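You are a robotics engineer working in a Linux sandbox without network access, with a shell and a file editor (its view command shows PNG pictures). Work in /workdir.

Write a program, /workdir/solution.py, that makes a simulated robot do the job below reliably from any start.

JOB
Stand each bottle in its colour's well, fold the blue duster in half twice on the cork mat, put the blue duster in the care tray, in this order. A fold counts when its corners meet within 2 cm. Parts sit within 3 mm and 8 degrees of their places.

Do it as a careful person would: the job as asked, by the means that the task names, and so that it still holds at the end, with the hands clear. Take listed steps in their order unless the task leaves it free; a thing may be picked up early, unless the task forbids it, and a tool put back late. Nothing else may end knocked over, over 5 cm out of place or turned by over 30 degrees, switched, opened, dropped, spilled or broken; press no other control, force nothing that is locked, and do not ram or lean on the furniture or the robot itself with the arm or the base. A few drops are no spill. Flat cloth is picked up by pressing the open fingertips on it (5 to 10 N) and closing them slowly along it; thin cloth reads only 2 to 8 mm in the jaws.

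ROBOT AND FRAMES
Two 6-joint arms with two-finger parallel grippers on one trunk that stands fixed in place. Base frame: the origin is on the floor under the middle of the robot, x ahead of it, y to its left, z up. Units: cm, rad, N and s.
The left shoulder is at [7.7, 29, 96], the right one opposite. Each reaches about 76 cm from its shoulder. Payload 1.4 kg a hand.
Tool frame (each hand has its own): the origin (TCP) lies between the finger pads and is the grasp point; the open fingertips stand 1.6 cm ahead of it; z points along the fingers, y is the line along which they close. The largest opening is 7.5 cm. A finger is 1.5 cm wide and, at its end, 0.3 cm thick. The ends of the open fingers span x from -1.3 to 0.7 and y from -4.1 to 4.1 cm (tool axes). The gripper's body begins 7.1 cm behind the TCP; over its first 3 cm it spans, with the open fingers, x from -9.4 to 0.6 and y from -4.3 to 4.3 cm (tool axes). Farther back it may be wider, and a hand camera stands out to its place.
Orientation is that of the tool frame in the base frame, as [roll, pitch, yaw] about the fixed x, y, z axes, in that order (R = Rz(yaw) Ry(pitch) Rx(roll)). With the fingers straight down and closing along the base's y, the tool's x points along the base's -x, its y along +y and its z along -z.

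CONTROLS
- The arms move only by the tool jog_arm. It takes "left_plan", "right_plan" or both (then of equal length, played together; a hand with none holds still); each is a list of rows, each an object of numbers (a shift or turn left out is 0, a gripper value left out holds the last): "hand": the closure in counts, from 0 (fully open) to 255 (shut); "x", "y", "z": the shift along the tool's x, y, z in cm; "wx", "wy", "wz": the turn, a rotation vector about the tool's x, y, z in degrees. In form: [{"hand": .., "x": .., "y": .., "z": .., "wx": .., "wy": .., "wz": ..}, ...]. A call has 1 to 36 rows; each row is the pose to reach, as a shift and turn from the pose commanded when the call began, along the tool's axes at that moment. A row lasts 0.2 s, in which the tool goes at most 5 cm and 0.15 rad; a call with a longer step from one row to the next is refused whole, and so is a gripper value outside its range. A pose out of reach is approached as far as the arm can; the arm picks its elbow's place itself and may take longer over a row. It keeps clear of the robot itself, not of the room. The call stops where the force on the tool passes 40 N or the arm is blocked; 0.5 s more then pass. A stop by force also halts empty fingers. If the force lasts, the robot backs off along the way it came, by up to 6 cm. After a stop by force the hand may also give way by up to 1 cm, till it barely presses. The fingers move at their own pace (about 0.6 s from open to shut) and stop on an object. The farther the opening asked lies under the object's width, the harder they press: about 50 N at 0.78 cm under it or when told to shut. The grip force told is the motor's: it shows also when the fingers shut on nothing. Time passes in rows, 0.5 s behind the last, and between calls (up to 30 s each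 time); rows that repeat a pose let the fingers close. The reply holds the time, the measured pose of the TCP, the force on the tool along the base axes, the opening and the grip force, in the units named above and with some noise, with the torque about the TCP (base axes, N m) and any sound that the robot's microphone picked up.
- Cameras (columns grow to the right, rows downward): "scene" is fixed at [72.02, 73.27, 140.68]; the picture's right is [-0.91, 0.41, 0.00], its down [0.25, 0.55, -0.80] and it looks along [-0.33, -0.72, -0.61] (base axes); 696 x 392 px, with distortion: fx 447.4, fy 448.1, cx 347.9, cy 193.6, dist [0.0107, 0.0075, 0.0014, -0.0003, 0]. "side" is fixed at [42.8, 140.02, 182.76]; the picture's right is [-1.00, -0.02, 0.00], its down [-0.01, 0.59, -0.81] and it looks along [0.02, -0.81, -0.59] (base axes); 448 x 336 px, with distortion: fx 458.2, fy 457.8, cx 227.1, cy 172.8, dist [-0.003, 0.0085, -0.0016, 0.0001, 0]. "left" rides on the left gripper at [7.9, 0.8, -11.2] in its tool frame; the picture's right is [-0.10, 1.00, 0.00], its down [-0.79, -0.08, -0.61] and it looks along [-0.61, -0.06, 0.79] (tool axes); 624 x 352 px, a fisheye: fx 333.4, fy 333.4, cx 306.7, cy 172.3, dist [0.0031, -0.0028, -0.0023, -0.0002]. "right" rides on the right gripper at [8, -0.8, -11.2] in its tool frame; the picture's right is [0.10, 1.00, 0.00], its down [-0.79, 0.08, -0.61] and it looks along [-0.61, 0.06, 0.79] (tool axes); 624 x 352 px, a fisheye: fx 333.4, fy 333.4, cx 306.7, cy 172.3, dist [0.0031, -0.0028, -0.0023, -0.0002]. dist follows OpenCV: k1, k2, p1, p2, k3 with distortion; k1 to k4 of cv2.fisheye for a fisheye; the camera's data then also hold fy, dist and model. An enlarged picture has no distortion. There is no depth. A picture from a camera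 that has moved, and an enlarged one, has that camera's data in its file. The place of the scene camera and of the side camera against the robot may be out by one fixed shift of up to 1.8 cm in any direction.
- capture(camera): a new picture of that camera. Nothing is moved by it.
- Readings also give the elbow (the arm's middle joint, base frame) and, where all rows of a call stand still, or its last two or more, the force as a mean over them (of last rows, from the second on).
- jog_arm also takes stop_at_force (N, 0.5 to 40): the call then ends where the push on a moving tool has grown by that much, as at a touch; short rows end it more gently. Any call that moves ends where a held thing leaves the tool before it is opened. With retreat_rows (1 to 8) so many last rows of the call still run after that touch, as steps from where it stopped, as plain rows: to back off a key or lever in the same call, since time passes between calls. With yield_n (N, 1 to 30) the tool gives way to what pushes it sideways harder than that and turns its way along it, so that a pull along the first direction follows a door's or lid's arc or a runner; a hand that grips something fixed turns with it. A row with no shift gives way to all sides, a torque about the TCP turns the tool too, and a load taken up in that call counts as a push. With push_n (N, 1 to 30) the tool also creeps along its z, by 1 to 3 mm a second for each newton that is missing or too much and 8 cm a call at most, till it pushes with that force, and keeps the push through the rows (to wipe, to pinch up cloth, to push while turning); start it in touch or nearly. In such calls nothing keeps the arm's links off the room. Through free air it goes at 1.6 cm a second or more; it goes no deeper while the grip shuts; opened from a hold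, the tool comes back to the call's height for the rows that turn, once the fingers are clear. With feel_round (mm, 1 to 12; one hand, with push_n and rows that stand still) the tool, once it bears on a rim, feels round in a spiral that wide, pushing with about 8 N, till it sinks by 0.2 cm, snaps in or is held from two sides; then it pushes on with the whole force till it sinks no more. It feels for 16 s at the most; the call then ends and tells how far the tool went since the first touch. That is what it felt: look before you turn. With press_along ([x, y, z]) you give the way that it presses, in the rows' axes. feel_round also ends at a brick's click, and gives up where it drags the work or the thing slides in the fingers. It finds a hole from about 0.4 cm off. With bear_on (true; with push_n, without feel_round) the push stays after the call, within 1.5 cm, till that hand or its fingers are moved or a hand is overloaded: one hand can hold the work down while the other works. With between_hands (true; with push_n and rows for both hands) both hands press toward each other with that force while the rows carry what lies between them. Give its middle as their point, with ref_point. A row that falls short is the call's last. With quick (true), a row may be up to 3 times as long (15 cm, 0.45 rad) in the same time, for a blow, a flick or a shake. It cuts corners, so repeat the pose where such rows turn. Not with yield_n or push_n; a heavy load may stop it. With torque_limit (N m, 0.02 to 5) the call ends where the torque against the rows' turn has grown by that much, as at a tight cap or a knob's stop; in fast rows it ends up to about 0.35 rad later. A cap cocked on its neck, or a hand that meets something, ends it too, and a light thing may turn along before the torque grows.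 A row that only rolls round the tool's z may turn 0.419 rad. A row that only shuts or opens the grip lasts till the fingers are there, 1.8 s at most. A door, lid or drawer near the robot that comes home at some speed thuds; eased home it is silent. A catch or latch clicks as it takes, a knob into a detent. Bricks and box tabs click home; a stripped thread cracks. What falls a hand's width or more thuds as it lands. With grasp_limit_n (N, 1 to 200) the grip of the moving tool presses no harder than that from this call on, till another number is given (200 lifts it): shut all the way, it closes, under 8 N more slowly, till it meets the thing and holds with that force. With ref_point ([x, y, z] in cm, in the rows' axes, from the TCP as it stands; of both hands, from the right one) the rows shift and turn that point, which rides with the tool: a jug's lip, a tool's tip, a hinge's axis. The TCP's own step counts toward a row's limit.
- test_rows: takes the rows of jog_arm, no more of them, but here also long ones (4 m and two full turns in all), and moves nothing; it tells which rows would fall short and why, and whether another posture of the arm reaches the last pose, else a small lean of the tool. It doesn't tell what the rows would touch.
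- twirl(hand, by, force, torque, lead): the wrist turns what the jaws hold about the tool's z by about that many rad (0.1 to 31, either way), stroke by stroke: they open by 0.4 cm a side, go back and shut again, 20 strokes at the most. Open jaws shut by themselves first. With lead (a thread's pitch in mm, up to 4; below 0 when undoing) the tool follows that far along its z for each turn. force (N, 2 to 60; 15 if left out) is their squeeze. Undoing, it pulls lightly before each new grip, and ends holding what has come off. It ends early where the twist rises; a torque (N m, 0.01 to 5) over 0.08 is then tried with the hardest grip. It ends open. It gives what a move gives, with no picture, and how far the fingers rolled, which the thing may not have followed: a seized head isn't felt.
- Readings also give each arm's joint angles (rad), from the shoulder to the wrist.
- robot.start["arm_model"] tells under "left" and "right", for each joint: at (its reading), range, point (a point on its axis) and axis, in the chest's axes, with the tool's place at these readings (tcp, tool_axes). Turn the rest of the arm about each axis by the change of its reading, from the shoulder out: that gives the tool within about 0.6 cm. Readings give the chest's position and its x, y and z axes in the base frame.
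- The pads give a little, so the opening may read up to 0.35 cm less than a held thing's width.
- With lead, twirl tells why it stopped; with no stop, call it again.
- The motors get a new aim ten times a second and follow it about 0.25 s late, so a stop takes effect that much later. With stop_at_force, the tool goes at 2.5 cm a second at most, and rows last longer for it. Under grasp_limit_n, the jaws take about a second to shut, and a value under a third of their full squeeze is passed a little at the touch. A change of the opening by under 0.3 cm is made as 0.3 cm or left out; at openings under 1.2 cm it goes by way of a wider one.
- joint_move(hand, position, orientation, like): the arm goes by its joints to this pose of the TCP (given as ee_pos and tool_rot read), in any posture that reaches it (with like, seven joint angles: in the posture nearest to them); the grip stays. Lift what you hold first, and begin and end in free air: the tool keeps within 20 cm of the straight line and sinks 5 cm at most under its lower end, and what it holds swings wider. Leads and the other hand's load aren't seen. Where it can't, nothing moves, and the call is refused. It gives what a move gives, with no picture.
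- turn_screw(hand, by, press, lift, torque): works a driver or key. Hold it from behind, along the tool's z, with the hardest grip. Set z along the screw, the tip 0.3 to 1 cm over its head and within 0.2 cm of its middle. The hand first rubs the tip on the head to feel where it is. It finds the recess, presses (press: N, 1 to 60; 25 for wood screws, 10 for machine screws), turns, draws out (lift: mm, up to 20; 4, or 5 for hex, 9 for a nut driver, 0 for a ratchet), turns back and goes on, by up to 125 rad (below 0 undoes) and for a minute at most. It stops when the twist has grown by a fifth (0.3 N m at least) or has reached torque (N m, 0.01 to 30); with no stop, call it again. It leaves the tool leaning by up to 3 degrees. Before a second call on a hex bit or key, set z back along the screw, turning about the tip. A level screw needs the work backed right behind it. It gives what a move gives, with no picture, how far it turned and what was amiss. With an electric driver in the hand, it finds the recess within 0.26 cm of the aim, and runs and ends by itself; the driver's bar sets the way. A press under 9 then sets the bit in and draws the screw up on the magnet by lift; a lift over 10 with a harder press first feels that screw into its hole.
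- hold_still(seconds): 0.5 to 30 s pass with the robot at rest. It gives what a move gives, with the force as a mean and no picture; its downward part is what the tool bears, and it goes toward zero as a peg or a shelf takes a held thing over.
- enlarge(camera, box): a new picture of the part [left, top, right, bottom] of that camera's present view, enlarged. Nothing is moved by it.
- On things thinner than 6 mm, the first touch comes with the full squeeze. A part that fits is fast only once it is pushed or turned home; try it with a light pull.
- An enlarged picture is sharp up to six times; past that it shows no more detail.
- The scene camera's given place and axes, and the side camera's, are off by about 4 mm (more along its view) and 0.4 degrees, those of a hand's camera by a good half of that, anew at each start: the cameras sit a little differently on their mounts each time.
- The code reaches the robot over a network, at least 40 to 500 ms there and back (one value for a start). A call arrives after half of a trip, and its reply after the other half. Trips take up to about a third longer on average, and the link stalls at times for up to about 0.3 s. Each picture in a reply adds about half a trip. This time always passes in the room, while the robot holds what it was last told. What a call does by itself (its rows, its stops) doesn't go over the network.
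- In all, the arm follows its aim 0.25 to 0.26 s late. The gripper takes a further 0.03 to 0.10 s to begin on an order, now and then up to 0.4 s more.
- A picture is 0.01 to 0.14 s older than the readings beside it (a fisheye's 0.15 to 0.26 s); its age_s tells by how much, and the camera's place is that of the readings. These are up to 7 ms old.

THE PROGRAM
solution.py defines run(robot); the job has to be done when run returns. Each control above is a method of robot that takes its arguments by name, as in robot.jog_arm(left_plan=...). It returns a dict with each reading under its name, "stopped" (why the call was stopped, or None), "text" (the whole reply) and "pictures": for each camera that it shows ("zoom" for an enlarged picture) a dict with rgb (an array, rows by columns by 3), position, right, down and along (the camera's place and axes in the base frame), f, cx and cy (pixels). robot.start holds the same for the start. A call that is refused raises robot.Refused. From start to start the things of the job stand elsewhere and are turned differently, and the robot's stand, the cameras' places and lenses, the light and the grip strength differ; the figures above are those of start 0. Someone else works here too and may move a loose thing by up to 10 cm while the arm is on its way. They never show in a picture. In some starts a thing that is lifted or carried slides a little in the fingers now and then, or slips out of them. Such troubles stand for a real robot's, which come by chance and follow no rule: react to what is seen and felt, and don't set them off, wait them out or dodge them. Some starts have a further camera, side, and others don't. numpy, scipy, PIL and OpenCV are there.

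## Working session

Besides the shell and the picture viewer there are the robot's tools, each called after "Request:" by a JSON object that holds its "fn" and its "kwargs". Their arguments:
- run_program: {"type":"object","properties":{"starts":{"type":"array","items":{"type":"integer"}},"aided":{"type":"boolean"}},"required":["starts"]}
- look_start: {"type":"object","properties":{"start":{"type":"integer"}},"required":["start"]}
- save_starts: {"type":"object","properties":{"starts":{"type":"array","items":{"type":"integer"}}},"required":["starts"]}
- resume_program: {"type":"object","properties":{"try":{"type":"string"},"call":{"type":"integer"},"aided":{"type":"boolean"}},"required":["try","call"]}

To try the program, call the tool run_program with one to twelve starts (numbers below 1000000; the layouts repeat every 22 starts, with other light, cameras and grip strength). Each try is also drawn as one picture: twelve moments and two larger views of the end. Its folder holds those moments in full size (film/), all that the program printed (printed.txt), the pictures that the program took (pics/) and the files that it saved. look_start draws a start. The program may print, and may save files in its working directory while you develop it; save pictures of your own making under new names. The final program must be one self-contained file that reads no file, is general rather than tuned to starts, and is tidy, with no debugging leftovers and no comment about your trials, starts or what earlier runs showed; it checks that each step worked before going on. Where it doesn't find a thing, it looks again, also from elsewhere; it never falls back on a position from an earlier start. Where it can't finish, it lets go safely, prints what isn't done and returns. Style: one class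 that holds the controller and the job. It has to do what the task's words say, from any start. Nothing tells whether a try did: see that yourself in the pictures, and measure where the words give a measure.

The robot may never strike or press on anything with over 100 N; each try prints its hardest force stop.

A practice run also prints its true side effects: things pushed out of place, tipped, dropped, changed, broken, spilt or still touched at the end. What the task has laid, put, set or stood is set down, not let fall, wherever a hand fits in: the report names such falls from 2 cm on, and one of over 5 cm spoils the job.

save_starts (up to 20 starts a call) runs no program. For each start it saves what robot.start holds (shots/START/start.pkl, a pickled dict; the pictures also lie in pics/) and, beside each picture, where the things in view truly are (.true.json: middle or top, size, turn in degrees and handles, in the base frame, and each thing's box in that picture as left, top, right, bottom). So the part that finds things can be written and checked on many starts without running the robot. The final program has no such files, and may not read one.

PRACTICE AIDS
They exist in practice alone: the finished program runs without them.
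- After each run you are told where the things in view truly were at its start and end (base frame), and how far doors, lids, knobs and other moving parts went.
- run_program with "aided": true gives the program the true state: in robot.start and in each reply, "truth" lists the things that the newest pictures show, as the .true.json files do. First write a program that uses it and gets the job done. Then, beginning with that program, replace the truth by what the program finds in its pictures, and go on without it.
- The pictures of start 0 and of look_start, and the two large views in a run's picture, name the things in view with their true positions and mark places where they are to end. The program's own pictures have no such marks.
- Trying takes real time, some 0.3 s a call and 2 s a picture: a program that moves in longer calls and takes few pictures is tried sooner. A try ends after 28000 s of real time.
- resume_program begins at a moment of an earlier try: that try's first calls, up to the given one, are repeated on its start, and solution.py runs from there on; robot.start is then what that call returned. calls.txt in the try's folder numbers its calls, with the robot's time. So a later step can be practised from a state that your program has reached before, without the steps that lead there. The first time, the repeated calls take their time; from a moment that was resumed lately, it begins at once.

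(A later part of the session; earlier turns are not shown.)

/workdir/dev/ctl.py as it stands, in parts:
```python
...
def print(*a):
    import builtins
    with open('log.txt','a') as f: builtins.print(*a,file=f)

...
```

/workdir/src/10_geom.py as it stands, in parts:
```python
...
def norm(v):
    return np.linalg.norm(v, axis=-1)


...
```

```bash
cd /workdir; cat > dev/tl.py <<'E'
import sys,re,glob
for r in sorted(glob.glob(f'/workdir/runs/{sys.argv[1]}')):
    out=[]; last=''; t=0
    for l in open(r+'/log.txt'):
        if l.startswith('MAP '): 
            m=re.search(r' t ([\d.]+)',l); t=float(m[1]) if m else t
        if l.startswith('EXP'):
            m=re.search(r'pairs ([\d.]+) all ([\d.]+) untidy ([\d.]+)',l); a=float(m[2]); p=float(m[1])
            if a<8: out.append(f"{'T' if 'tray' in l else ''}{a:.1f}/{float(m[3]):.1f}")
            elif p<6 and a>24 and a<32: out.append(f'h{p:.1f}')
        if l.startswith('DID'):
            w=l.split(); n=w[1]; res=l.split('->')[1].split(' t ')[0].strip(); tt=float(l.split(' t ')[1].split()[0])
            s={'spread':'s','iron_corners':'i','take_out':'OUT','fold_in_half':'F1','lay_strip_again':'R','fold_strip':'F2','draw_even':'D','stow':'STOW','raise_bottle':'raise'}.get(n)
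            if s: out.append(s+('!' if res=='False' else '')+(f'@{tt:.0f}' if s in('F1','OUT','STOW') and res!='False' else ''))
        if l.startswith('BOTTLES'): out.append('B@'+l.split()[-1][:3])
        if l.startswith('PUSH'): out.append('g'+l.split()[2]+('x' if '()' in l else ''))
        if l.startswith('BEYOND'): out.append('BEY')
        if 'LEANT' in l: out.append('LEANT')
        if ' STOP ' in l and 'stop_at_force' not in l: out.append('STOP')
    print(r[-3:],' '.join(out))
E
python3 dev/tl.py '098*'
```

```text
233 B@128 s s s i STOP F1@332 h0.4 F2 1.1/0.5 D 1.1/0.4 g1 2.1/0.6 g1 1.6/1.1 g1 2.7/0.9 2.7/0.9 STOW@534 T3.3/1.5 g1x T3.3/1.5 g1x T3.3/1.5 g1x T3.3/1.5 g1x T3.3/1.5 T3.3/2.9 T3.3/2.8 T3.3/2.0 T3.3/1.5 OUT@594 6.0/3.2 s s s s s s s i
264 STOP raise STOP B@423 s s s i F1@635 h2.4 F2 2.5/1.1 D 2.5/1.2 g0 1.8/1.1 g0 1.9/1.3 g0 1.9/1.4 1.9/1.4 STOW@852 T4.3/3.9 BEY T4.3/7.6 T4.3/7.6 T4.3/7.9 T4.3/4.0 OUT@905 s
265 B@154 s s s F1@385 h0.2 F2 2.5/0.7 D 2.5/0.6 g1 STOP 2.5/0.6 g1 2.4/0.9 g1 STOP 2.5/0.7 2.5/0.8 STOW@632 T1.6/0.3 g1 T1.7/0.3 g1x T1.7/0.3 g1x T1.7/0.2 g1x T1.7/0.1 T1.7/1.1 T1.7/1.3 T1.7/1.6 T1.7/0.4 STOP OUT@726 6.5/1.8 s h1.9 s h0.9 s h3.0 s s
266 B@188 s s i s i F1@490 h1.1 F2! h0.9 R h2.9 R h5.0 R R s s s s s
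267 B@157 s s s i STOP F1@418 h1.8 R h1.7 F2! h1.7 R h2.6 F2 2.5/0.5 2.4/0.5 D 2.8/0.9 g0 3.3/0.8 g0 3.2/0.9 g0 3.1/0.9 3.1/0.8 STOW@780 T4.3/1.9 g0 T4.0/1.9 g0 T3.9/1.8 g0 T3.9/1.8 g0 T3.9/1.6 T3.9/2.1 T3.9/1.6 T3.9/1.6 T3.9/1.7 OUT@929
269 B@244 s s s s s i F1@599 h0.8 F2 3.9/1.2 D 3.8/1.5 g1 STOP 3.5/1.3 g1 2.9/1.3 g1 3.1/1.4 3.1/1.4 STOW@827 T3.2/1.3 g1 T2.7/1.1 g1 T2.8/1.1 g1x T2.8/1.0 g1x T2.8/1.1 T2.8/1.6 T2.8/1.7 T2.8/1.8 T2.8/1.0 OUT@957
270 B@133 s s s F1@305 h1.9 F2 3.2/0.5 D 2.9/0.7 g2 STOP 2.8/0.8 g2 2.8/0.9 g2 STOP 2.7/1.2 2.7/1.3 STOW@493 T3.3/0.9 g2 T2.8/0.8 g2 T2.4/0.6 g2 T2.3/0.7 g2 T2.2/0.6 T2.2/1.2 T2.2/1.3 T2.2/1.5 T2.2/0.7 OUT@628 2.8/3.5 s 6.0/5.0 s 6.5/4.5 s s s s i
271 B@164 s s F1@300 h1.0 F2 3.3/0.8 D 2.2/0.5 g0 2.0/0.6 g0 2.3/0.5 g0 2.8/0.2 2.8/0.2 STOW@499 T2.5/0.6 g0x T2.5/0.7 g0x T2.5/0.7 g0x T2.5/0.6 g0x T2.5/0.6 T2.5/2.1 T2.5/2.2 T2.5/1.6 T2.5/0.6 STOP OUT@559 s s s s s s s i F1@905 h1.6 F2
273 B@184 s s s F1@403 h1.1 F2 2.0/0.6 D 1.9/0.6 g1 STOP 1.3/1.0 g1 1.9/1.9 g1 2.3/1.9 2.3/2.0 STOW@636 T1.3/0.1 g1x T1.3/0.1 g1x T1.3/0.1 g1x T1.3/0.1 g1x T1.3/0.1 T1.3/3.0 T1.3/2.3 T1.3/2.2 T1.3/0.0 OUT@710 s s s s
274 B@169 s s s F1@370 h0.9 STOP F2 2.0/1.1 D 1.8/0.8 g2 2.8/1.1 g2 STOP 3.2/1.2 g2 STOP 2.9/1.1 2.9/1.0 STOW@589 T3.4/1.5 g2 T3.1/1.5 g2 T3.0/1.4 g2 T3.0/1.4 g2 T3.0/1.5 T3.0/2.6 T3.0/2.6 T3.0/2.8 T3.0/1.4 OUT@758 3.3/3.1 STOP s s s
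275 B@202 s s s i F1@427 h1.1 F2 2.6/0.9 D 2.5/0.7 g0 STOP 2.1/0.3 g0 2.1/0.4 g0 2.2/0.5 2.2/0.5 STOW@643 T1.6/0.5 g0 T1.7/0.4 g0 T1.8/0.5 g0 T1.9/0.4 g0 T1.9/0.5 T1.9/1.2 T1.9/1.1 T1.9/1.2 T1.9/0.3 OUT@804 s s s
281 B@136 s s s i F1@327 h1.0 F2! h0.8 R h0.8 F2! h1.1 R h2.2 R h3.0 R h2.8 R h2.9 R h2.8 STOP R h3.5 R h3.5 s s s s s s
```

```bash
cd /workdir; grep -h " STOP " runs/098*/log.txt | grep -v stop_at_force | cut -c1-260 | head -20; grep -h -B2 -A3 " STOP " runs/098_start270/log.txt | cut -c1-200 | tail -22
```

```text
  #207 t302.3 jog_arm n=16 {'push_n': 7, 'grasp_limit_n': 200} l [46.43, 21.38, 76.31] F[-0.1, -1.0, -0.4] w0.52 STOP stopped in row 15 (left hand): the held thing left the tool; the commanded pose is now the measured one
  #49 t71.9 jog_arm n=8  r [47.12, -19.7, 84.05] F[0.8, 0.8, -0.8] w0.0 STOP stopped in row 8 (right hand): the held thing left the tool; the commanded pose is now the measured one
  #84 t133.4 jog_arm n=5  r [50.74, -19.79, 84.73] F[-1.4, -0.2, 0.4] w0.0 STOP stopped in row 5 (right hand): the held thing left the tool; the commanded pose is now the measured one
  #264 t496.0 jog_arm n=20 {'push_n': 7, 'grasp_limit_n': 200} l [42.32, 18.04, 75.73] F[0.4, 1.1, 1.1] w1.79 STOP stopped in row 17 (left hand): the held thing left the tool; the commanded pose is now the measured one
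  #298 t575.5 jog_arm n=20 {'push_n': 7, 'grasp_limit_n': 200} l [45.48, 18.12, 75.92] F[0.9, -0.3, -2.0] w3.51 STOP stopped in row 14 (left hand): the held thing left the tool; the commanded pose is now the measured one
  #367 t705.1 jog_arm n=17 {'push_n': 7, 'grasp_limit_n': 200} r [44.84, -23.13, 77.31] F[0.8, -0.6, 0.2] w2.03 STOP stopped in row 13 (right hand): the held thing left the tool; the commanded pose is now the measured one
  #252 t395.4 jog_arm n=16 {'push_n': 7, 'grasp_limit_n': 200} r [48.48, -0.65, 76.29] F[1.2, 0.0, 1.2] w0.49 STOP stopped in row 15 (right hand): the held thing left the tool; the commanded pose is now the measured one
  #436 t693.5 jog_arm n=20 {'push_n': 7, 'grasp_limit_n': 200} l [47.28, 7.93, 76.18] F[1.1, 0.1, -0.4] w3.29 STOP stopped in row 14 (left hand): the held thing left the tool; the commanded pose is now the measured one
  #226 t400.5 jog_arm n=18 {'push_n': 7, 'grasp_limit_n': 200} l [45.14, 11.65, 76.15] F[0.6, -1.0, 0.1] w1.33 STOP stopped in row 18 (left hand): the held thing left the tool; the commanded pose is now the measured one
  #256 t451.1 jog_arm n=18 {'push_n': 7, 'grasp_limit_n': 200} l [45.21, 11.5, 76.16] F[-0.2, 0.2, 0.0] w4.3 STOP stopped in row 13 (left hand): the held thing left the tool; the commanded pose is now the measured one
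  #333 t539.8 jog_arm n=17 {'push_n': 7, 'grasp_limit_n': 200} r [39.6, -22.78, 76.93] F[0.5, 0.8, 0.6] w1.37 STOP stopped in row 15 (right hand): the held thing left the tool; the commanded pose is now the measured one
  #261 t507.0 jog_arm n=20 {'push_n': 7, 'grasp_limit_n': 200} l [43.39, 19.51, 76.04] F[-0.3, 0.2, 0.1] w2.34 STOP stopped in row 16 (left hand): the held thing left the tool; the commanded pose is now the measured one
  #189 t390.9 jog_arm n=18 {'push_n': 7, 'grasp_limit_n': 200} l [38.52, 12.32, 76.34] F[-0.4, -0.5, 0.9] w0.59 STOP stopped in row 17 (left hand): the held thing left the tool; the commanded pose is now the measured one
  #241 t502.3 jog_arm n=18 {'push_n': 7, 'grasp_limit_n': 200} l [44.88, 14.58, 76.08] F[0.0, 0.3, 0.2] w1.38 STOP stopped in row 18 (left hand): the held thing left the tool; the commanded pose is now the measured one
  #256 t532.8 jog_arm n=18 {'push_n': 7, 'grasp_limit_n': 200} l [44.13, 14.41, 76.04] F[0.6, -0.5, -0.2] w3.51 STOP stopped in row 14 (left hand): the held thing left the tool; the commanded pose is now the measured one
  #382 t822.5 jog_arm n=22  l [53.47, 21.94, 82.21] F[-1.4, 0.9, 0.3] w0.0 | r [53.13, 2.29, 82.32] F[-2.7, -0.6, 0.5] w0.19 STOP stopped in row 19 (left hand): the held thing left the tool; the commanded pose is now the measured one
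  #302 t525.6 jog_arm n=20 {'push_n': 7, 'grasp_limit_n': 200} l [43.8, 12.47, 76.1] F[0.0, -0.8, -0.5] w2.25 STOP stopped in row 16 (left hand): the held thing left the tool; the commanded pose is now the measured one
  #381 t644.2 jog_arm n=11  l [56.48, 22.3, 92.16] F[-3.0, 1.5, -0.6] w0.22 | r [55.67, -7.68, 91.84] F[-1.0, -1.1, -0.4] w0.0 STOP stopped in row 10 (right hand): the held thing left the tool; the commanded pose is now the measured one
  #409 t743.6 jog_arm n=2  r [57.88, -4.24, 77.82] F[-2.7, -0.4, -0.1] w0.26
--
DID pinch () -> True t 767.50 w 0.19 0.19
  #424 t772.6 jog_arm n=18  l [27.23, 13.57, 109.9] F[-0.2, -0.2, 0.4] w0.19 | r [27.34, 1.37, 109.2] F[0.6, 0.6, 2.1] w0.19
  #425 t776.0 jog_arm n=8 {'stop_at_force': 6} l [26.98, 17.14, 110.31] F[0.2, -1.9, -0.7] w0.19 | r [27.48, -0.49, 109.59] F[-0.4, -0.5, -1.0] w0.19 STOP stopped in row 4 (right hand): the force on t
DID hang () -> 17.50 t 776.00 w 0.19 0.19
  #426 t781.5 jog_arm n=22  l [58.03, 15.77, 79.11] F[-1.8, -2.9, 0.3] w0.19 | r [57.7, -2.3, 79.62] F[-2.9, 0.4, -0.2] w0.19
  #427 t782.7 jog_arm n=2  l [58.2, 15.8, 77.84] F[2.1, -3.1, -0.1] w0.19
--
DID pinch () -> True t 808.50 w 0.19 0.19
  #442 t813.7 jog_arm n=20  l [26.89, 17.39, 109.52] F[0.6, -1.2, 0.1] w0.19 | r [27.53, -3.12, 109.37] F[0.3, -0.7, -1.0] w0.19
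  #443 t816.3 jog_arm n=6 {'stop_at_force': 6} l [27.33, 18.59, 109.68] F[-0.2, -0.3, -0.9] w0.19 | r [27.7, -4.3, 110.0] F[-0.1, -0.1, -0.1] w0.19 STOP stopped in row 3 (right hand): the force on the
DID hang () -> 23.09 t 816.30 w 0.19 0.19
  #444 t821.5 jog_arm n=20  l [57.84, 18.92, 79.19] F[-2.2, -1.2, 0.3] w0.19 | r [57.84, -4.15, 79.42] F[-3.2, -0.5, -0.7] w0.19
  #445 t822.6 jog_arm n=2  r [57.94, -4.09, 77.95] F[-3.1, -0.2, 0.0] w0.19
--
DID pinch () -> True t 866.70 w 0.18 0.21
  #473 t870.8 jog_arm n=16  l [27.18, 19.76, 109.44] F[0.2, 0.4, 0.4] w0.18 | r [27.13, -4.65, 109.31] F[0.4, 0.5, 1.0] w0.21
  #474 t873.2 jog_arm n=6 {'stop_at_force': 6} l [26.91, 20.91, 109.9] F[-1.7, -2.1, -1.0] w0.18 | r [27.19, -5.48, 110.07] F[-0.6, 1.4, -0.8] w0.21 STOP stopped in row 3 (right hand): the force on th
DID hang () -> 26.02 t 873.20 w 0.18 0.21
  #475 t877.8 jog_arm n=17  l [63.82, 20.93, 104.6] F[0.7, -0.9, -1.4] w0.18 | r [63.64, -5.81, 104.72] F[0.4, 1.8, 0.4] w0.21
  #476 t882.2 jog_arm n=18  l [34.48, 19.92, 78.58] F[1.4, 0.2, -1.0] w0.18 | r [33.93, -4.81, 78.48] F[0.6, 0.5, 0.5] w0.21
```

```bash
cd /workdir; cat > dev/cn.py <<'E'
import sys,re,glob,numpy as np
np.set_printoptions(precision=1,suppress=True,linewidth=200)
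for r in sorted(glob.glob(f'/workdir/runs/{sys.argv[1]}')):
    ev=[]; tag=''
    for l in open(r+'/log.txt'):
        if l.startswith('DID'):
            n=l.split()[1]; s={'fold_in_half':'F1','lay_strip_again':'R','fold_strip':'F2','draw_even':'D','stow':'ST','take_out':'x','spread':'x'}.get(n)
            if s: tag=s+'!'*('False' in l)
        if l.startswith('PUSH') and '()' not in l: tag='g'+l.split()[2]
        if l.startswith('halves') or 'halves_seen' in l: ev.append(('H',l.split('->')[1].split(' t ')[0]))
        if l.startswith('MAP '): M=l[l.find('size'):].strip()
        if l.startswith('EXP') and tag and tag!='x':
            k=np.array(eval(l[l.index('(('):l.index('))')+2])); ev.append((tag,k,M)); tag=''
    print(r[-3:]); order=None
    for e in ev:
        if e[0]=='H': print('      halves',e[1]); continue
        tag,k,M=e
        if tag in('F1','R','F2!'):
            o=np.argsort(k[:,1]); R,L=o[:2],o[2:]
            # top layer = the one seen higher at fold 1
            if tag=='F1':
                if k[R[0],2]+k[[i for i in L if (i-R[0])%2][0],2]<k[R[1],2]+k[[i for i in L if (i-R[1])%2][0],2]: R=R[::-1]
                L=np.array([[i for i in L if (i-j)%2][0] for j in R]); order=[R[1],R[0],L[0],L[1]]
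            print(f'  {tag:3}','R top-bot',k[order[1]]-k[order[0]],'L top-bot',k[order[2]]-k[order[3]],M)
        else:
            q=k[order].copy(); q[:,:2]-=q[:,:2].mean(0); d=np.linalg.norm(k[:,None]-k[None],axis=-1).max()
            print(f'  {tag:3} {d:.1f}',' '.join(f'({a:4.1f} {b:4.1f} {c:3.1f})' for a,b,c in q),M.replace('filled','f').replace('untidy','u'))
E
python3 dev/cn.py '098*'
```

```text
233
      halves  (12.13, 12.57)
      halves  (12.70, 12.90)
  F1  R top-bot [-0.4  0.1  0.1] L top-bot [ 0.3 -0.3  0. ] size [14.59 29.83] filled 1.009 short [0.36 0.5  0.79 0.16] untidy 14.53
      halves  (11.90, 12.40)
  F2  1.1 ( 0.5 -0.0 0.7) (-0.2  0.5 0.9) (-0.4 -0.2 0.1) ( 0.2 -0.2 0.1) size [14.59 14.83] f 1.008 short [0.45 0.12 0.24 0.51] u 0.45
  D   1.1 ( 0.6  0.1 0.7) (-0.4  0.3 0.9) (-0.3 -0.2 0.1) ( 0.2 -0.1 0.1) size [15.25 15.04] f 1.001 short [0.4  0.32 0.55 0.72] u 0.40
  g1  2.1 ( 0.2  0.6 1.4) (-0.6  0.6 1.7) (-0.2 -0.6 0.6) ( 0.7 -0.5 0.5) size [15.17 14.94] f 1.001 short [0.63 0.29 0.6  1.01] u 0.63
  g1  1.6 ( 0.2  0.5 1.3) (-0.1  0.6 1.8) (-0.3 -0.6 0.8) ( 0.1 -0.3 0.9) size [14.79 14.9 ] f 0.978 short [1.14 0.72 0.59 0.78] u 1.14
  g1  2.7 ( 0.6  1.0 0.1) (-0.5  0.1 2.4) (-0.7 -0.4 0.3) ( 0.4 -0.6 0.2) size [15.1  15.34] f 0.963 short [0.21 1.9  0.78 0.56] u 0.93
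  ST  3.3 (-0.2  1.2 1.4) (-0.5  1.1 1.9) (-0.4 -1.0 0.4) ( 1.0 -1.4 0.4) size [15.74 16.79] f 0.967 short [-0.15  1.58  0.88  1.24] u 1.49
264
      halves  (13.03, 13.10)
      halves  (13.17, 13.87)
  F1  R top-bot [0.7 0.7 0.2] L top-bot [1.3 1.7 1. ] size [14.14 29.63] filled 1.000 short [ 1.39  0.87  0.12 -0.05] untidy 14.33
      halves  (11.90, 13.20)
  F2  2.5 ( 1.0 -0.5 0.1) (-0.6 -0.8 1.0) (-0.9  1.2 0.1) ( 0.6  0.1 0.1) size [15.6 15.4] f 0.958 short [0.99 1.27 0.99 0.99] u 1.05
  D   2.5 ( 0.9 -0.6 0.1) (-0.8 -0.8 0.9) (-0.8  1.2 0.1) ( 0.6  0.0 0.1) size [15.91 15.6 ] f 0.951 short [0.81 0.87 1.08 1.94] u 1.23
  g0  1.8 ( 0.8  0.0 1.0) (-0.5 -0.6 2.0) (-0.2  0.4 1.0) (-0.0  0.2 0.4) size [15.18 14.86] f 0.981 short [1.06 0.59 0.51 1.95] u 1.06
  g0  1.9 ( 0.9 -0.2 1.4) (-0.6 -0.3 2.4) (-0.2  0.0 0.6) (-0.2  0.3 0.9) size [15.13 14.75] f 0.980 short [1.3  0.51 0.62 1.75] u 1.30
  g0  1.9 ( 0.8 -0.0 1.6) (-0.5 -0.1 2.6) (-0.2 -0.0 0.7) (-0.2  0.2 1.0) size [15.1  14.67] f 0.970 short [1.37 0.48 0.68 1.99] u 1.37
  ST  4.3 ( 1.2 -1.2 0.8) (-0.7 -2.0 1.7) (-0.8  2.2 1.0) ( 0.4  0.9 0.4) size [10.18 17.24] f 0.850 short [ 3.53  1.79 -0.16 -0.31] u 3.92
265
      halves  (12.67, 13.13)
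      halves  (13.30, 12.93)
  F1  R top-bot [0.2 0.  0.1] L top-bot [-0.2  0.1  0.1] size [14.52 29.52] filled 1.001 short [0.48 0.58 0.15 0.36] untidy 14.22
      halves  (11.90, 11.90)
  F2  2.5 ( 0.4  0.1 0.6) (-0.8  1.0 0.6) (-0.2 -0.2 0.2) ( 0.6 -1.0 0.1) size [15.2 13.6] f 1.000 short [0.71 1.27 0.42 0.28] u 0.71
  D   2.5 ( 0.4  0.1 0.7) (-1.0  0.7 0.7) (-0.2 -0.1 0.2) ( 0.9 -0.8 0.1) size [15.56 13.92] f 0.991 short [0.61 0.99 0.67 0.2 ] u 0.61
  g1  2.5 (-0.0  0.7 1.9) (-0.8  0.7 1.5) ( 0.0 -0.6 0.6) ( 0.8 -0.9 0.3) size [14.66 14.12] f 0.985 short [0.56 0.92 0.57 0.41] u 0.56
  g1  2.4 ( 0.3  0.7 2.0) (-0.7  0.6 1.3) ( 0.2 -0.7 0.1) ( 0.2 -0.7 0.3) size [14.58 14.13] f 0.963 short [0.59 0.95 0.69 0.85] u 0.92
  g1  2.5 ( 0.2  0.8 1.3) (-0.7  0.8 1.0) (-0.1 -0.5 0.5) ( 0.4 -1.1 0.1) size [14.46 14.07] f 0.974 short [0.7  0.96 0.54 0.75] u 0.70
  ST  1.6 ( 0.3  0.3 1.5) (-0.7  0.1 1.2) (-0.3 -0.2 0.8) ( 0.7 -0.4 0.5) size [15.62 14.83] f 0.993 short [0.07 1.06 0.65 0.53] u 0.32
  g1  1.7 ( 0.1  0.5 1.6) (-0.5  0.3 1.2) (-0.4 -0.4 0.7) ( 0.8 -0.5 0.4) size [15.45 14.88] f 1.000 short [0.3  0.86 0.37 0.3 ] u 0.30
266
      halves  (12.80, 12.83)
      halves  (13.57, 12.83)
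  F1  R top-bot [-0.2 -0.4  0. ] L top-bot [ 0.4 -1.   0. ] size [14.6 29.8] filled 1.006 short [0.71 0.57 0.71 0.42] untidy 14.50
      halves  (12.80, 13.40)
  F2! R top-bot [-0.3 -0.1  0.1] L top-bot [ 0.3 -0.9  0.1] size [15.42 26.01] filled 0.946 short [0.97 0.92 0.96 1.04] untidy 10.71
  R   R top-bot [-2.7 -1.   0. ] L top-bot [-1.2 -2.   0.2] size [15.08 30.05] filled 0.985 short [0.75 1.   0.59 0.32] untidy 14.75
  R   R top-bot [-4.6 -1.9 -0.1] L top-bot [-1.  -2.2  0.2] size [15.42 30.58] filled 0.976 short [1.03 1.26 0.79 0.41] untidy 15.28
  R   R top-bot [-6.1 -2.6 -0.1] L top-bot [-1.1 -3.2  0.2] size [16. 31.] filled 0.947 short [1.27 1.7  2.12 0.14] untidy 15.70
  R   R top-bot [-5. -4.  0.] L top-bot [-1.1 -3.4  0.2] size [16.51 31.2 ] filled 0.938 short [1.63 2.2  1.13 0.28] untidy 15.90
267
      halves  (11.97, 12.30)
      halves  (12.73, 12.30)
  F1  R top-bot [-0.5 -0.1  1.7] L top-bot [-0.1 -0.8  1.1] size [14.6 30.2] filled 0.984 short [0.85 0.71 0.71 0.14] untidy 14.90
  R   R top-bot [ 0.8 -0.8  1.3] L top-bot [-0.2 -0.7  1.1] size [14.65 29.8 ] filled 1.000 short [0.6  0.8  0.56 0.64] untidy 14.50
      halves  (13.30, 12.90)
  F2! R top-bot [0.6 0.5 1. ] L top-bot [-0.2 -1.4  0.9] size [15.19 25.62] filled 0.956 short [0.82 1.31 1.14 0.85] untidy 10.32
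  R   R top-bot [-2.3 -1.1  0.7] L top-bot [-0.3 -1.5  1. ] size [14.68 30.14] filled 1.005 short [0.52 1.13 0.62 0.54] untidy 14.84
      halves  (13.50, 12.30)
  F2  2.5 ( 0.5 -0.4 0.9) (-0.8  0.0 1.9) (-0.5 -0.2 0.1) ( 0.9  0.5 0.1) size [15.34 14.24] f 0.979 short [0.52 0.48 0.73 1.1 ] u 0.52
  D   2.8 ( 0.3 -0.7 1.0) (-1.0 -0.4 1.7) (-0.4  0.2 0.1) ( 0.9  0.8 0.1) size [15.81 14.96] f 0.962 short [0.4  1.38 0.94 1.48] u 0.94
  g0  3.3 ( 0.1 -0.7 1.7) (-1.1 -0.5 2.5) (-0.2  0.2 0.1) ( 1.3  1.1 0.8) size [15.66 14.81] f 0.966 short [0.42 1.25 0.94 1.41] u 0.84
  g0  3.2 ( 0.1 -0.8 1.3) (-1.1 -0.4 2.4) (-0.3  0.1 0.1) ( 1.1  1.1 0.6) size [15.69 14.9 ] f 0.963 short [0.25 1.23 0.94 1.42] u 0.93
  g0  3.1 ( 0.3 -0.9 1.2) (-1.1 -0.4 2.3) (-0.2  0.1 0.1) ( 1.0  1.3 0.8) size [15.62 14.92] f 0.964 short [0.2  1.26 0.97 1.36] u 0.90
  ST  4.3 ( 0.6 -1.8 1.3) (-0.5 -1.6 2.4) (-0.6  1.1 0.4) ( 0.4  2.3 0.8) size [16.1  16.38] f 0.925 short [0.1  2.36 0.73 1.65] u 1.87
  g0  4.0 ( 0.8 -1.6 1.5) (-0.4 -1.4 2.6) (-0.6  0.7 0.4) ( 0.2  2.2 1.1) size [16.19 16.17] f 0.925 short [0.23 2.02 0.72 1.69] u 1.86
  g0  3.9 ( 0.7 -1.6 1.4) (-0.5 -1.3 2.6) (-0.6  0.7 0.4) ( 0.3  2.2 1.1) size [16.1  16.02] f 0.926 short [0.48 1.98 0.57 1.76] u 1.84
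  g0  3.8 ( 0.7 -1.6 1.4) (-0.5 -1.3 2.6) (-0.6  0.9 0.4) ( 0.5  2.1 1.1) size [16.13 15.94] f 0.927 short [0.65 1.99 0.73 1.72] u 1.83
  g0  3.9 ( 0.6 -1.6 1.5) (-0.6 -1.3 2.7) (-0.7  0.8 0.4) ( 0.5  2.1 1.1) size [16.08 15.9 ] f 0.934 short [0.64 1.88 0.64 1.72] u 1.65
269
      halves  (12.93, 13.03)
      halves  (13.10, 13.23)
  F1  R top-bot [ 0.1 -0.1  0.1] L top-bot [-0.1  0.   0.8] size [14.73 29.6 ] filled 1.008 short [0.87 0.47 0.19 0.19] untidy 14.30
      halves  (13.30, 12.00)
  F2  3.9 (-0.6  0.8 0.3) (-1.3  1.3 0.2) (-0.2 -1.4 0.1) ( 2.1 -0.6 0.1) size [16.06 14.98] f 0.965 short [1.25 1.18 0.18 0.9 ] u 1.25
  D   3.8 (-0.7  0.7 0.4) (-1.5  0.8 0.4) ( 0.1 -1.1 0.1) ( 2.1 -0.3 0.1) size [16.78 14.79] f 0.987 short [1.04 0.89 0.5  1.16] u 1.48
  g1  3.5 (-0.7  0.4 1.2) (-1.3  0.6 1.0) (-0.0 -0.6 0.1) ( 2.1 -0.3 0.9) size [16.21 14.69] f 0.988 short [1.33 0.72 0.33 0.89] u 1.33
  g1  2.9 (-0.5  0.1 0.9) (-1.1  0.4 0.8) (-0.0 -0.6 0.1) ( 1.7  0.0 1.2) size [15.9  14.62] f 0.989 short [1.28 0.67 0.58 0.72] u 1.28
  g1  3.1 (-0.5  0.1 1.1) (-1.1  0.5 0.9) (-0.2 -0.2 0.1) ( 1.9 -0.4 1.3) size [16.01 14.61] f 0.987 short [1.43 0.74 0.37 0.78] u 1.43
  ST  3.2 (-1.0 -0.4 0.8) (-1.6 -0.4 0.9) ( 1.0  0.7 0.4) ( 1.5  0.1 0.4) size [16.64 15.39] f 0.989 short [0.5  0.91 0.44 1.11] u 1.34
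  g1  2.7 (-0.8 -0.4 1.1) (-1.4 -0.4 1.2) ( 1.0  0.4 0.4) ( 1.2  0.2 0.9) size [16.4  15.41] f 0.985 short [0.1  1.56 0.54 1.08] u 1.10
  g1  2.8 (-0.9 -0.4 1.1) (-1.4 -0.3 1.2) ( 0.9  0.4 0.4) ( 1.4  0.2 1.0) size [16.36 15.52] f 0.982 short [-0.29  1.67  1.04  1.15] u 1.06
270
      halves  (12.90, 13.17)
      halves  (13.10, 13.57)
  F1  R top-bot [-0.1  0.1  0.8] L top-bot [1.3 1.2 0.7] size [14.49 29.4 ] filled 0.992 short [1.01 0.5  0.04 0.26] untidy 14.10
      halves  (12.30, 12.50)
  F2  3.2 ( 1.0  0.2 0.1) (-0.3  1.1 1.2) (-0.4  0.5 0.1) (-0.1 -1.8 0.1) size [15.01 14.86] f 0.981 short [0.5  1.59 0.41 1.08] u 0.50
  D   2.9 ( 1.0  0.3 0.1) (-0.6  0.8 1.3) (-0.3  0.6 0.1) (-0.0 -1.8 0.1) size [15.48 14.6 ] f 0.974 short [0.62 1.19 0.71 1.7 ] u 0.65
  g2  2.8 ( 0.8  0.7 1.4) (-0.3  0.9 0.9) (-0.2  0.2 0.1) (-0.2 -1.6 0.1) size [15.18 14.58] f 0.980 short [0.76 0.97 0.55 1.75] u 0.76
  g2  2.8 ( 0.9  0.6 1.7) (-0.4  0.9 1.0) (-0.2  0.0 0.1) (-0.2 -1.4 0.1) size [15.1  14.61] f 0.980 short [0.91 0.93 0.42 1.84] u 0.91
  g2  2.7 ( 0.6  0.4 2.2) (-0.4  0.8 1.6) (-0.3  0.1 0.1) ( 0.0 -1.2 0.1) size [15.17 14.54] f 0.975 short [1.25 0.93 0.55 1.79] u 1.25
  ST  3.3 ( 1.1 -1.1 1.5) ( 0.1 -0.9 1.6) (-1.2  1.0 0.4) ( 0.0  0.8 0.4) size [15.5  16.23] f 0.962 short [0.93 0.56 0.86 1.79] u 0.95
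  g2  2.8 ( 0.6 -0.9 1.9) ( 0.1 -0.6 1.7) (-0.8  1.0 0.4) ( 0.2  0.4 0.4) size [15.31 16.06] f 0.977 short [0.79 0.58 0.68 1.69] u 0.79
  g2  2.4 ( 0.5 -0.8 1.9) (-0.0 -0.5 1.6) (-0.7  0.6 0.4) ( 0.3  0.6 0.4) size [15.44 15.93] f 0.981 short [0.6  0.52 0.64 1.72] u 0.63
  g2  2.3 ( 0.4 -0.7 1.9) (-0.1 -0.5 1.6) (-0.7  0.7 0.4) ( 0.3  0.6 0.4) size [15.46 15.92] f 0.977 short [0.66 0.69 0.63 1.74] u 0.66
  g2  2.2 ( 0.5 -0.6 2.0) (-0.1 -0.4 1.6) (-0.7  0.5 0.4) ( 0.4  0.5 0.4) size [15.45 15.72] f 0.986 short [0.58 0.65 0.52 1.77] u 0.58
271
      halves  (12.77, 13.17)
      halves  (13.30, 13.17)
  F1  R top-bot [0.2 0.3 0.9] L top-bot [ 0.3 -0.2  0. ] size [14.64 29.69] filled 1.008 short [0.51 0.15 0.67 0.38] untidy 14.39
      halves  (12.20, 12.30)
  F2  3.3 ( 0.5  0.1 0.4) (-0.5  1.6 0.9) (-0.7 -1.7 0.5) ( 0.8 -0.1 0.4) size [14.94 14.65] f 0.997 short [0.83 0.5  0.06 0.77] u 0.83
  D   2.2 ( 0.4 -0.2 0.4) (-1.0  0.7 1.3) (-0.2 -0.0 0.4) ( 0.7 -0.4 0.4) size [15.25 15.12] f 0.982 short [0.47 0.72 0.16 1.32] u 0.47
  g0  2.0 ( 0.2  0.0 0.5) (-0.3  0.4 2.2) (-0.0 -0.2 0.5) ( 0.2 -0.1 0.4) size [14.61 15.01] f 0.992 short [0.63 0.3  0.15 0.89] u 0.63
  g0  2.3 ( 0.1  0.1 0.4) (-0.6  0.6 2.2) ( 0.0 -0.5 0.6) ( 0.5 -0.3 0.4) size [14.68 14.58] f 0.999 short [0.48 0.47 0.13 0.81] u 0.48
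  g0  2.7 ( 0.2  0.9 0.4) (-0.7  1.2 1.6) (-0.2 -1.1 0.7) ( 0.6 -0.9 0.4) size [14.71 14.91] f 0.990 short [0.09 0.92 0.29 0.4 ] u 0.24
  ST  2.5 ( 0.1  0.6 0.7) (-0.7  0.4 2.2) (-0.4 -0.4 0.9) ( 0.9 -0.7 0.7) size [15.41 15.94] f 0.992 short [-0.49  0.8   0.8   0.84] u 0.64
      halves  (12.60, 13.07)
      halves  (12.97, 12.77)
  F1  R top-bot [ 0.9 -1.2 -0.6] L top-bot [-0.2 -0.5  1.1] size [14.6 30.2] filled 1.004 short [0.57 0.85 0.57 0.57] untidy 14.90
      halves  (13.20, 11.70)
273
      halves  (12.97, 13.10)
      halves  (13.37, 13.70)
  F1  R top-bot [0.3 0.1 1. ] L top-bot [-0.1  0.5  0.4] size [14.05 29.44] filled 0.995 short [ 0.8   0.53  0.07 -0.03] untidy 14.14
      halves  (12.00, 11.80)
  F2  2.0 ( 0.4 -0.4 0.2) ( 0.0 -0.5 1.6) (-0.5  0.7 0.1) ( 0.0  0.3 0.1) size [14.62 15.28] f 0.998 short [0.63 0.8  0.77 0.52] u 0.63
  D   1.9 ( 0.5 -0.4 0.2) ( 0.1 -0.5 1.5) (-0.6  0.6 0.1) (-0.1  0.3 0.1) size [15.23 15.53] f 0.994 short [0.59 0.79 0.81 1.  ] u 0.59
  g1  1.3 ( 0.0  0.2 1.3) ( 0.1 -0.2 2.3) ( 0.4 -0.0 1.2) (-0.5  0.1 1.2) size [14.21 14.5 ] f 0.959 short [1.   0.73 0.79 0.46] u 1.03
  g1  1.8 ( 0.1  0.6 2.2) ( 0.4 -0.5 2.5) ( 0.5 -0.1 1.1) (-1.1 -0.1 1.5) size [13.55 14.15] f 0.925 short [0.86 1.06 1.09 0.08] u 1.89
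  g1  2.3 ( 0.3  0.8 2.1) ( 0.7 -0.6 2.3) ( 0.5 -0.1 0.9) (-1.3 -0.2 1.3) size [13.35 13.99] f 0.925 short [0.56 1.41 0.77 0.13] u 1.87
  ST  1.3 ( 0.3  0.1 1.5) ( 0.3 -0.5 1.5) (-0.4  0.3 0.8) (-0.2  0.1 0.9) size [15.3  15.24] f 0.998 short [-0.51  0.25  1.36  0.45] u 0.06
274
      halves  (12.83, 13.10)
      halves  (13.03, 13.57)
  F1  R top-bot [ 0.2 -0.1  0.5] L top-bot [0.7 0.1 0.6] size [14.33 29.4 ] filled 0.990 short [1.31 0.74 0.18 0.33] untidy 14.10
      halves  (12.00, 12.00)
  F2  2.0 ( 1.0  0.4 0.1) (-0.0  0.7 0.9) (-0.4 -0.0 0.1) (-0.4 -1.0 0.1) size [14.59 13.02] f 0.990 short [0.32 0.5  0.28 0.98] u 1.08
  D   1.8 ( 1.0  0.4 0.1) (-0.4  0.6 0.8) (-0.3 -0.0 0.1) (-0.3 -0.9 0.1) size [15.25 13.82] f 0.970 short [0.44 1.12 0.48 1.22] u 0.76
  g2  2.8 ( 1.6 -0.3 1.1) (-0.3  0.5 0.7) (-0.9  0.6 0.1) (-0.3 -0.8 0.1) size [15.08 14.08] f 0.956 short [0.54 1.42 0.81 1.24] u 1.09
  g2  3.2 ( 1.5 -0.8 1.9) (-0.4  0.8 2.0) (-1.0  0.2 0.1) (-0.2 -0.2 0.3) size [14.48 13.99] f 0.957 short [1.19 1.05 0.66 1.05] u 1.19
  g2  2.9 ( 1.8 -0.4 1.0) (-0.4  0.7 1.9) (-1.0  0.1 0.1) (-0.5 -0.2 0.2) size [14.63 13.99] f 0.959 short [1.07 1.06 0.67 1.11] u 1.07
  ST  3.4 ( 1.5 -0.5 1.0) (-0.7 -0.3 1.0) (-1.8  0.1 0.4) ( 0.9  0.8 0.4) size [16.67 14.58] f 0.941 short [0.4  3.03 0.05 1.45] u 1.47
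  g2  3.1 ( 1.4 -0.5 1.1) (-0.8 -0.2 1.0) (-1.7  0.1 0.4) ( 1.1  0.4 0.4) size [16.68 14.63] f 0.941 short [ 0.64  3.15 -0.02  1.39] u 1.48
  g2  3.0 ( 1.3 -0.4 1.1) (-0.7 -0.1 1.0) (-1.6  0.2 0.4) ( 1.1  0.4 0.4) size [16.66 14.55] f 0.942 short [0.54 3.11 0.07 1.48] u 1.45
  g2  3.0 ( 1.2 -0.3 1.2) (-0.8 -0.1 1.1) (-1.5  0.2 0.4) ( 1.1  0.3 0.4) size [16.69 14.5 ] f 0.944 short [0.62 2.95 0.18 1.51] u 1.40
  g2  3.0 ( 1.2 -0.3 1.2) (-0.8 -0.1 1.1) (-1.6  0.2 0.4) ( 1.1  0.3 0.4) size [16.67 14.55] f 0.939 short [0.55 3.08 0.08 1.49] u 1.53
275
      halves  (12.63, 12.90)
      halves  (13.33, 12.90)
  F1  R top-bot [ 0.1 -0.2  1.1] L top-bot [ 0.1 -0.3  0.1] size [14.4  29.65] filled 1.009 short [0.57 0.59 0.41 0.18] untidy 14.35
      halves  (12.00, 12.60)
  F2  2.6 ( 0.5 -1.1 0.5) (-0.9  1.0 1.3) (-0.5  0.3 0.1) ( 0.8 -0.3 0.1) size [15.51 14.49] f 0.974 short [0.88 1.41 0.19 0.69] u 0.88
  D   2.5 ( 0.6 -1.0 0.6) (-1.1  0.8 1.4) (-0.4  0.3 0.1) ( 0.8 -0.2 0.1) size [15.76 14.71] f 0.990 short [0.68 1.01 0.45 1.02] u 0.68
  g0  2.1 ( 0.5 -0.2 0.3) (-0.7  0.4 1.8) (-0.3 -0.0 0.7) ( 0.5 -0.0 0.1) size [15.21 14.67] f 1.009 short [0.31 0.7  0.3  0.76] u 0.31
  g0  2.1 ( 0.4 -0.2 0.5) (-0.6  0.2 2.0) (-0.2 -0.1 0.2) ( 0.3  0.1 0.1) size [15.15 14.69] f 1.007 short [0.38 0.75 0.48 0.73] u 0.38
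  g0  2.2 ( 0.3 -0.1 0.9) (-0.6  0.2 2.2) (-0.2 -0.1 0.1) ( 0.4 -0.1 0.6) size [15.15 14.56] f 1.004 short [0.45 0.74 0.35 0.88] u 0.45
  ST  1.6 ( 0.5 -0.3 0.4) (-0.4 -0.1 1.7) (-0.5  0.5 0.5) ( 0.3 -0.0 0.4) size [15.75 15.2 ] f 1.002 short [0.27 0.31 0.53 1.  ] u 0.45
  g0  1.7 ( 0.3  0.0 1.2) (-0.5  0.0 2.1) (-0.3  0.2 0.4) ( 0.6 -0.2 1.0) size [15.74 15.07] f 1.005 short [0.03 0.23 0.52 0.88] u 0.44
  g0  1.8 ( 0.3 -0.1 1.2) (-0.5  0.0 2.2) (-0.4  0.2 0.4) ( 0.4 -0.2 1.1) size [15.79 15.13] f 1.000 short [-0.19  0.47  0.44  0.94] u 0.49
  g0  1.9 ( 0.3 -0.1 1.1) (-0.3  0.0 2.3) (-0.4  0.2 0.4) ( 0.4 -0.1 0.9) size [15.71 15.04] f 1.001 short [-0.23  0.44  0.55  0.88] u 0.41
  g0  1.9 ( 0.4 -0.1 1.0) (-0.2  0.0 2.2) (-0.6  0.2 0.4) ( 0.5 -0.2 0.9) size [15.76 15.07] f 1.002 short [-0.22  0.47  0.6   0.94] u 0.46
281
      halves  (13.00, 13.00)
      halves  (13.13, 12.53)
  F1  R top-bot [0.  0.5 0.3] L top-bot [0.4 0.5 0.8] size [14.6 29.6] filled 1.006 short [ 1.13  0.99  0.42 -0.  ] untidy 14.30
      halves  (13.60, 12.10)
  F2! R top-bot [0.  0.7 0.4] L top-bot [ 0.6 -0.2  0.4] size [15.24 25.42] filled 0.956 short [1.55 1.2  1.07 0.71] untidy 10.12
  R   R top-bot [0.3 0.6 0.3] L top-bot [-0.1  0.5  0.6] size [14.4 30. ] filled 1.010 short [0.85 0.71 0.14 0.28] untidy 14.70
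      halves  (13.00, 10.60)
  F2! R top-bot [0.  0.3 0.2] L top-bot [ 0.9 -0.5 -0.3] size [14.88 23.2 ] filled 0.962 short [1.39 0.97 1.42 0.45] untidy 7.90
  R   R top-bot [2.  0.9 0.1] L top-bot [-0.2  0.8  0.7] size [14.2 30. ] filled 0.986 short [1.13 1.56 0.14 0.14] untidy 14.70
  R   R top-bot [1.3 2.3 0. ] L top-bot [-1.3  2.6 -0.5] size [14.64 30.  ] filled 0.962 short [1.23 1.22 0.86 1.73] untidy 14.70
  R   R top-bot [1.4 2.3 0. ] L top-bot [-1.   2.6 -0.5] size [14.51 30.25] filled 0.957 short [1.24 1.22 1.28 1.41] untidy 14.95
  R   R top-bot [1.3 2.3 0. ] L top-bot [-1.   2.7 -0.3] size [14.53 30.04] filled 0.965 short [1.26 1.21 1.23 1.31] untidy 14.74
  R   R top-bot [1.4 2.4 0. ] L top-bot [-1.1  2.6 -0.3] size [14.8  30.02] filled 0.947 short [1.13 1.57 1.27 1.15] untidy 14.72
  R   R top-bot [3.4 1.  0.2] L top-bot [0.5 2.5 1. ] size [13.35 26.48] filled 0.827 short [0.64 4.09 0.28 1.77] untidy 11.18
  R   R top-bot [3.3 1.2 0.2] L top-bot [-0.1  2.5  0.7] size [13.76 27.16] filled 0.838 short [0.37 4.28 0.43 1.88] untidy 11.86
```

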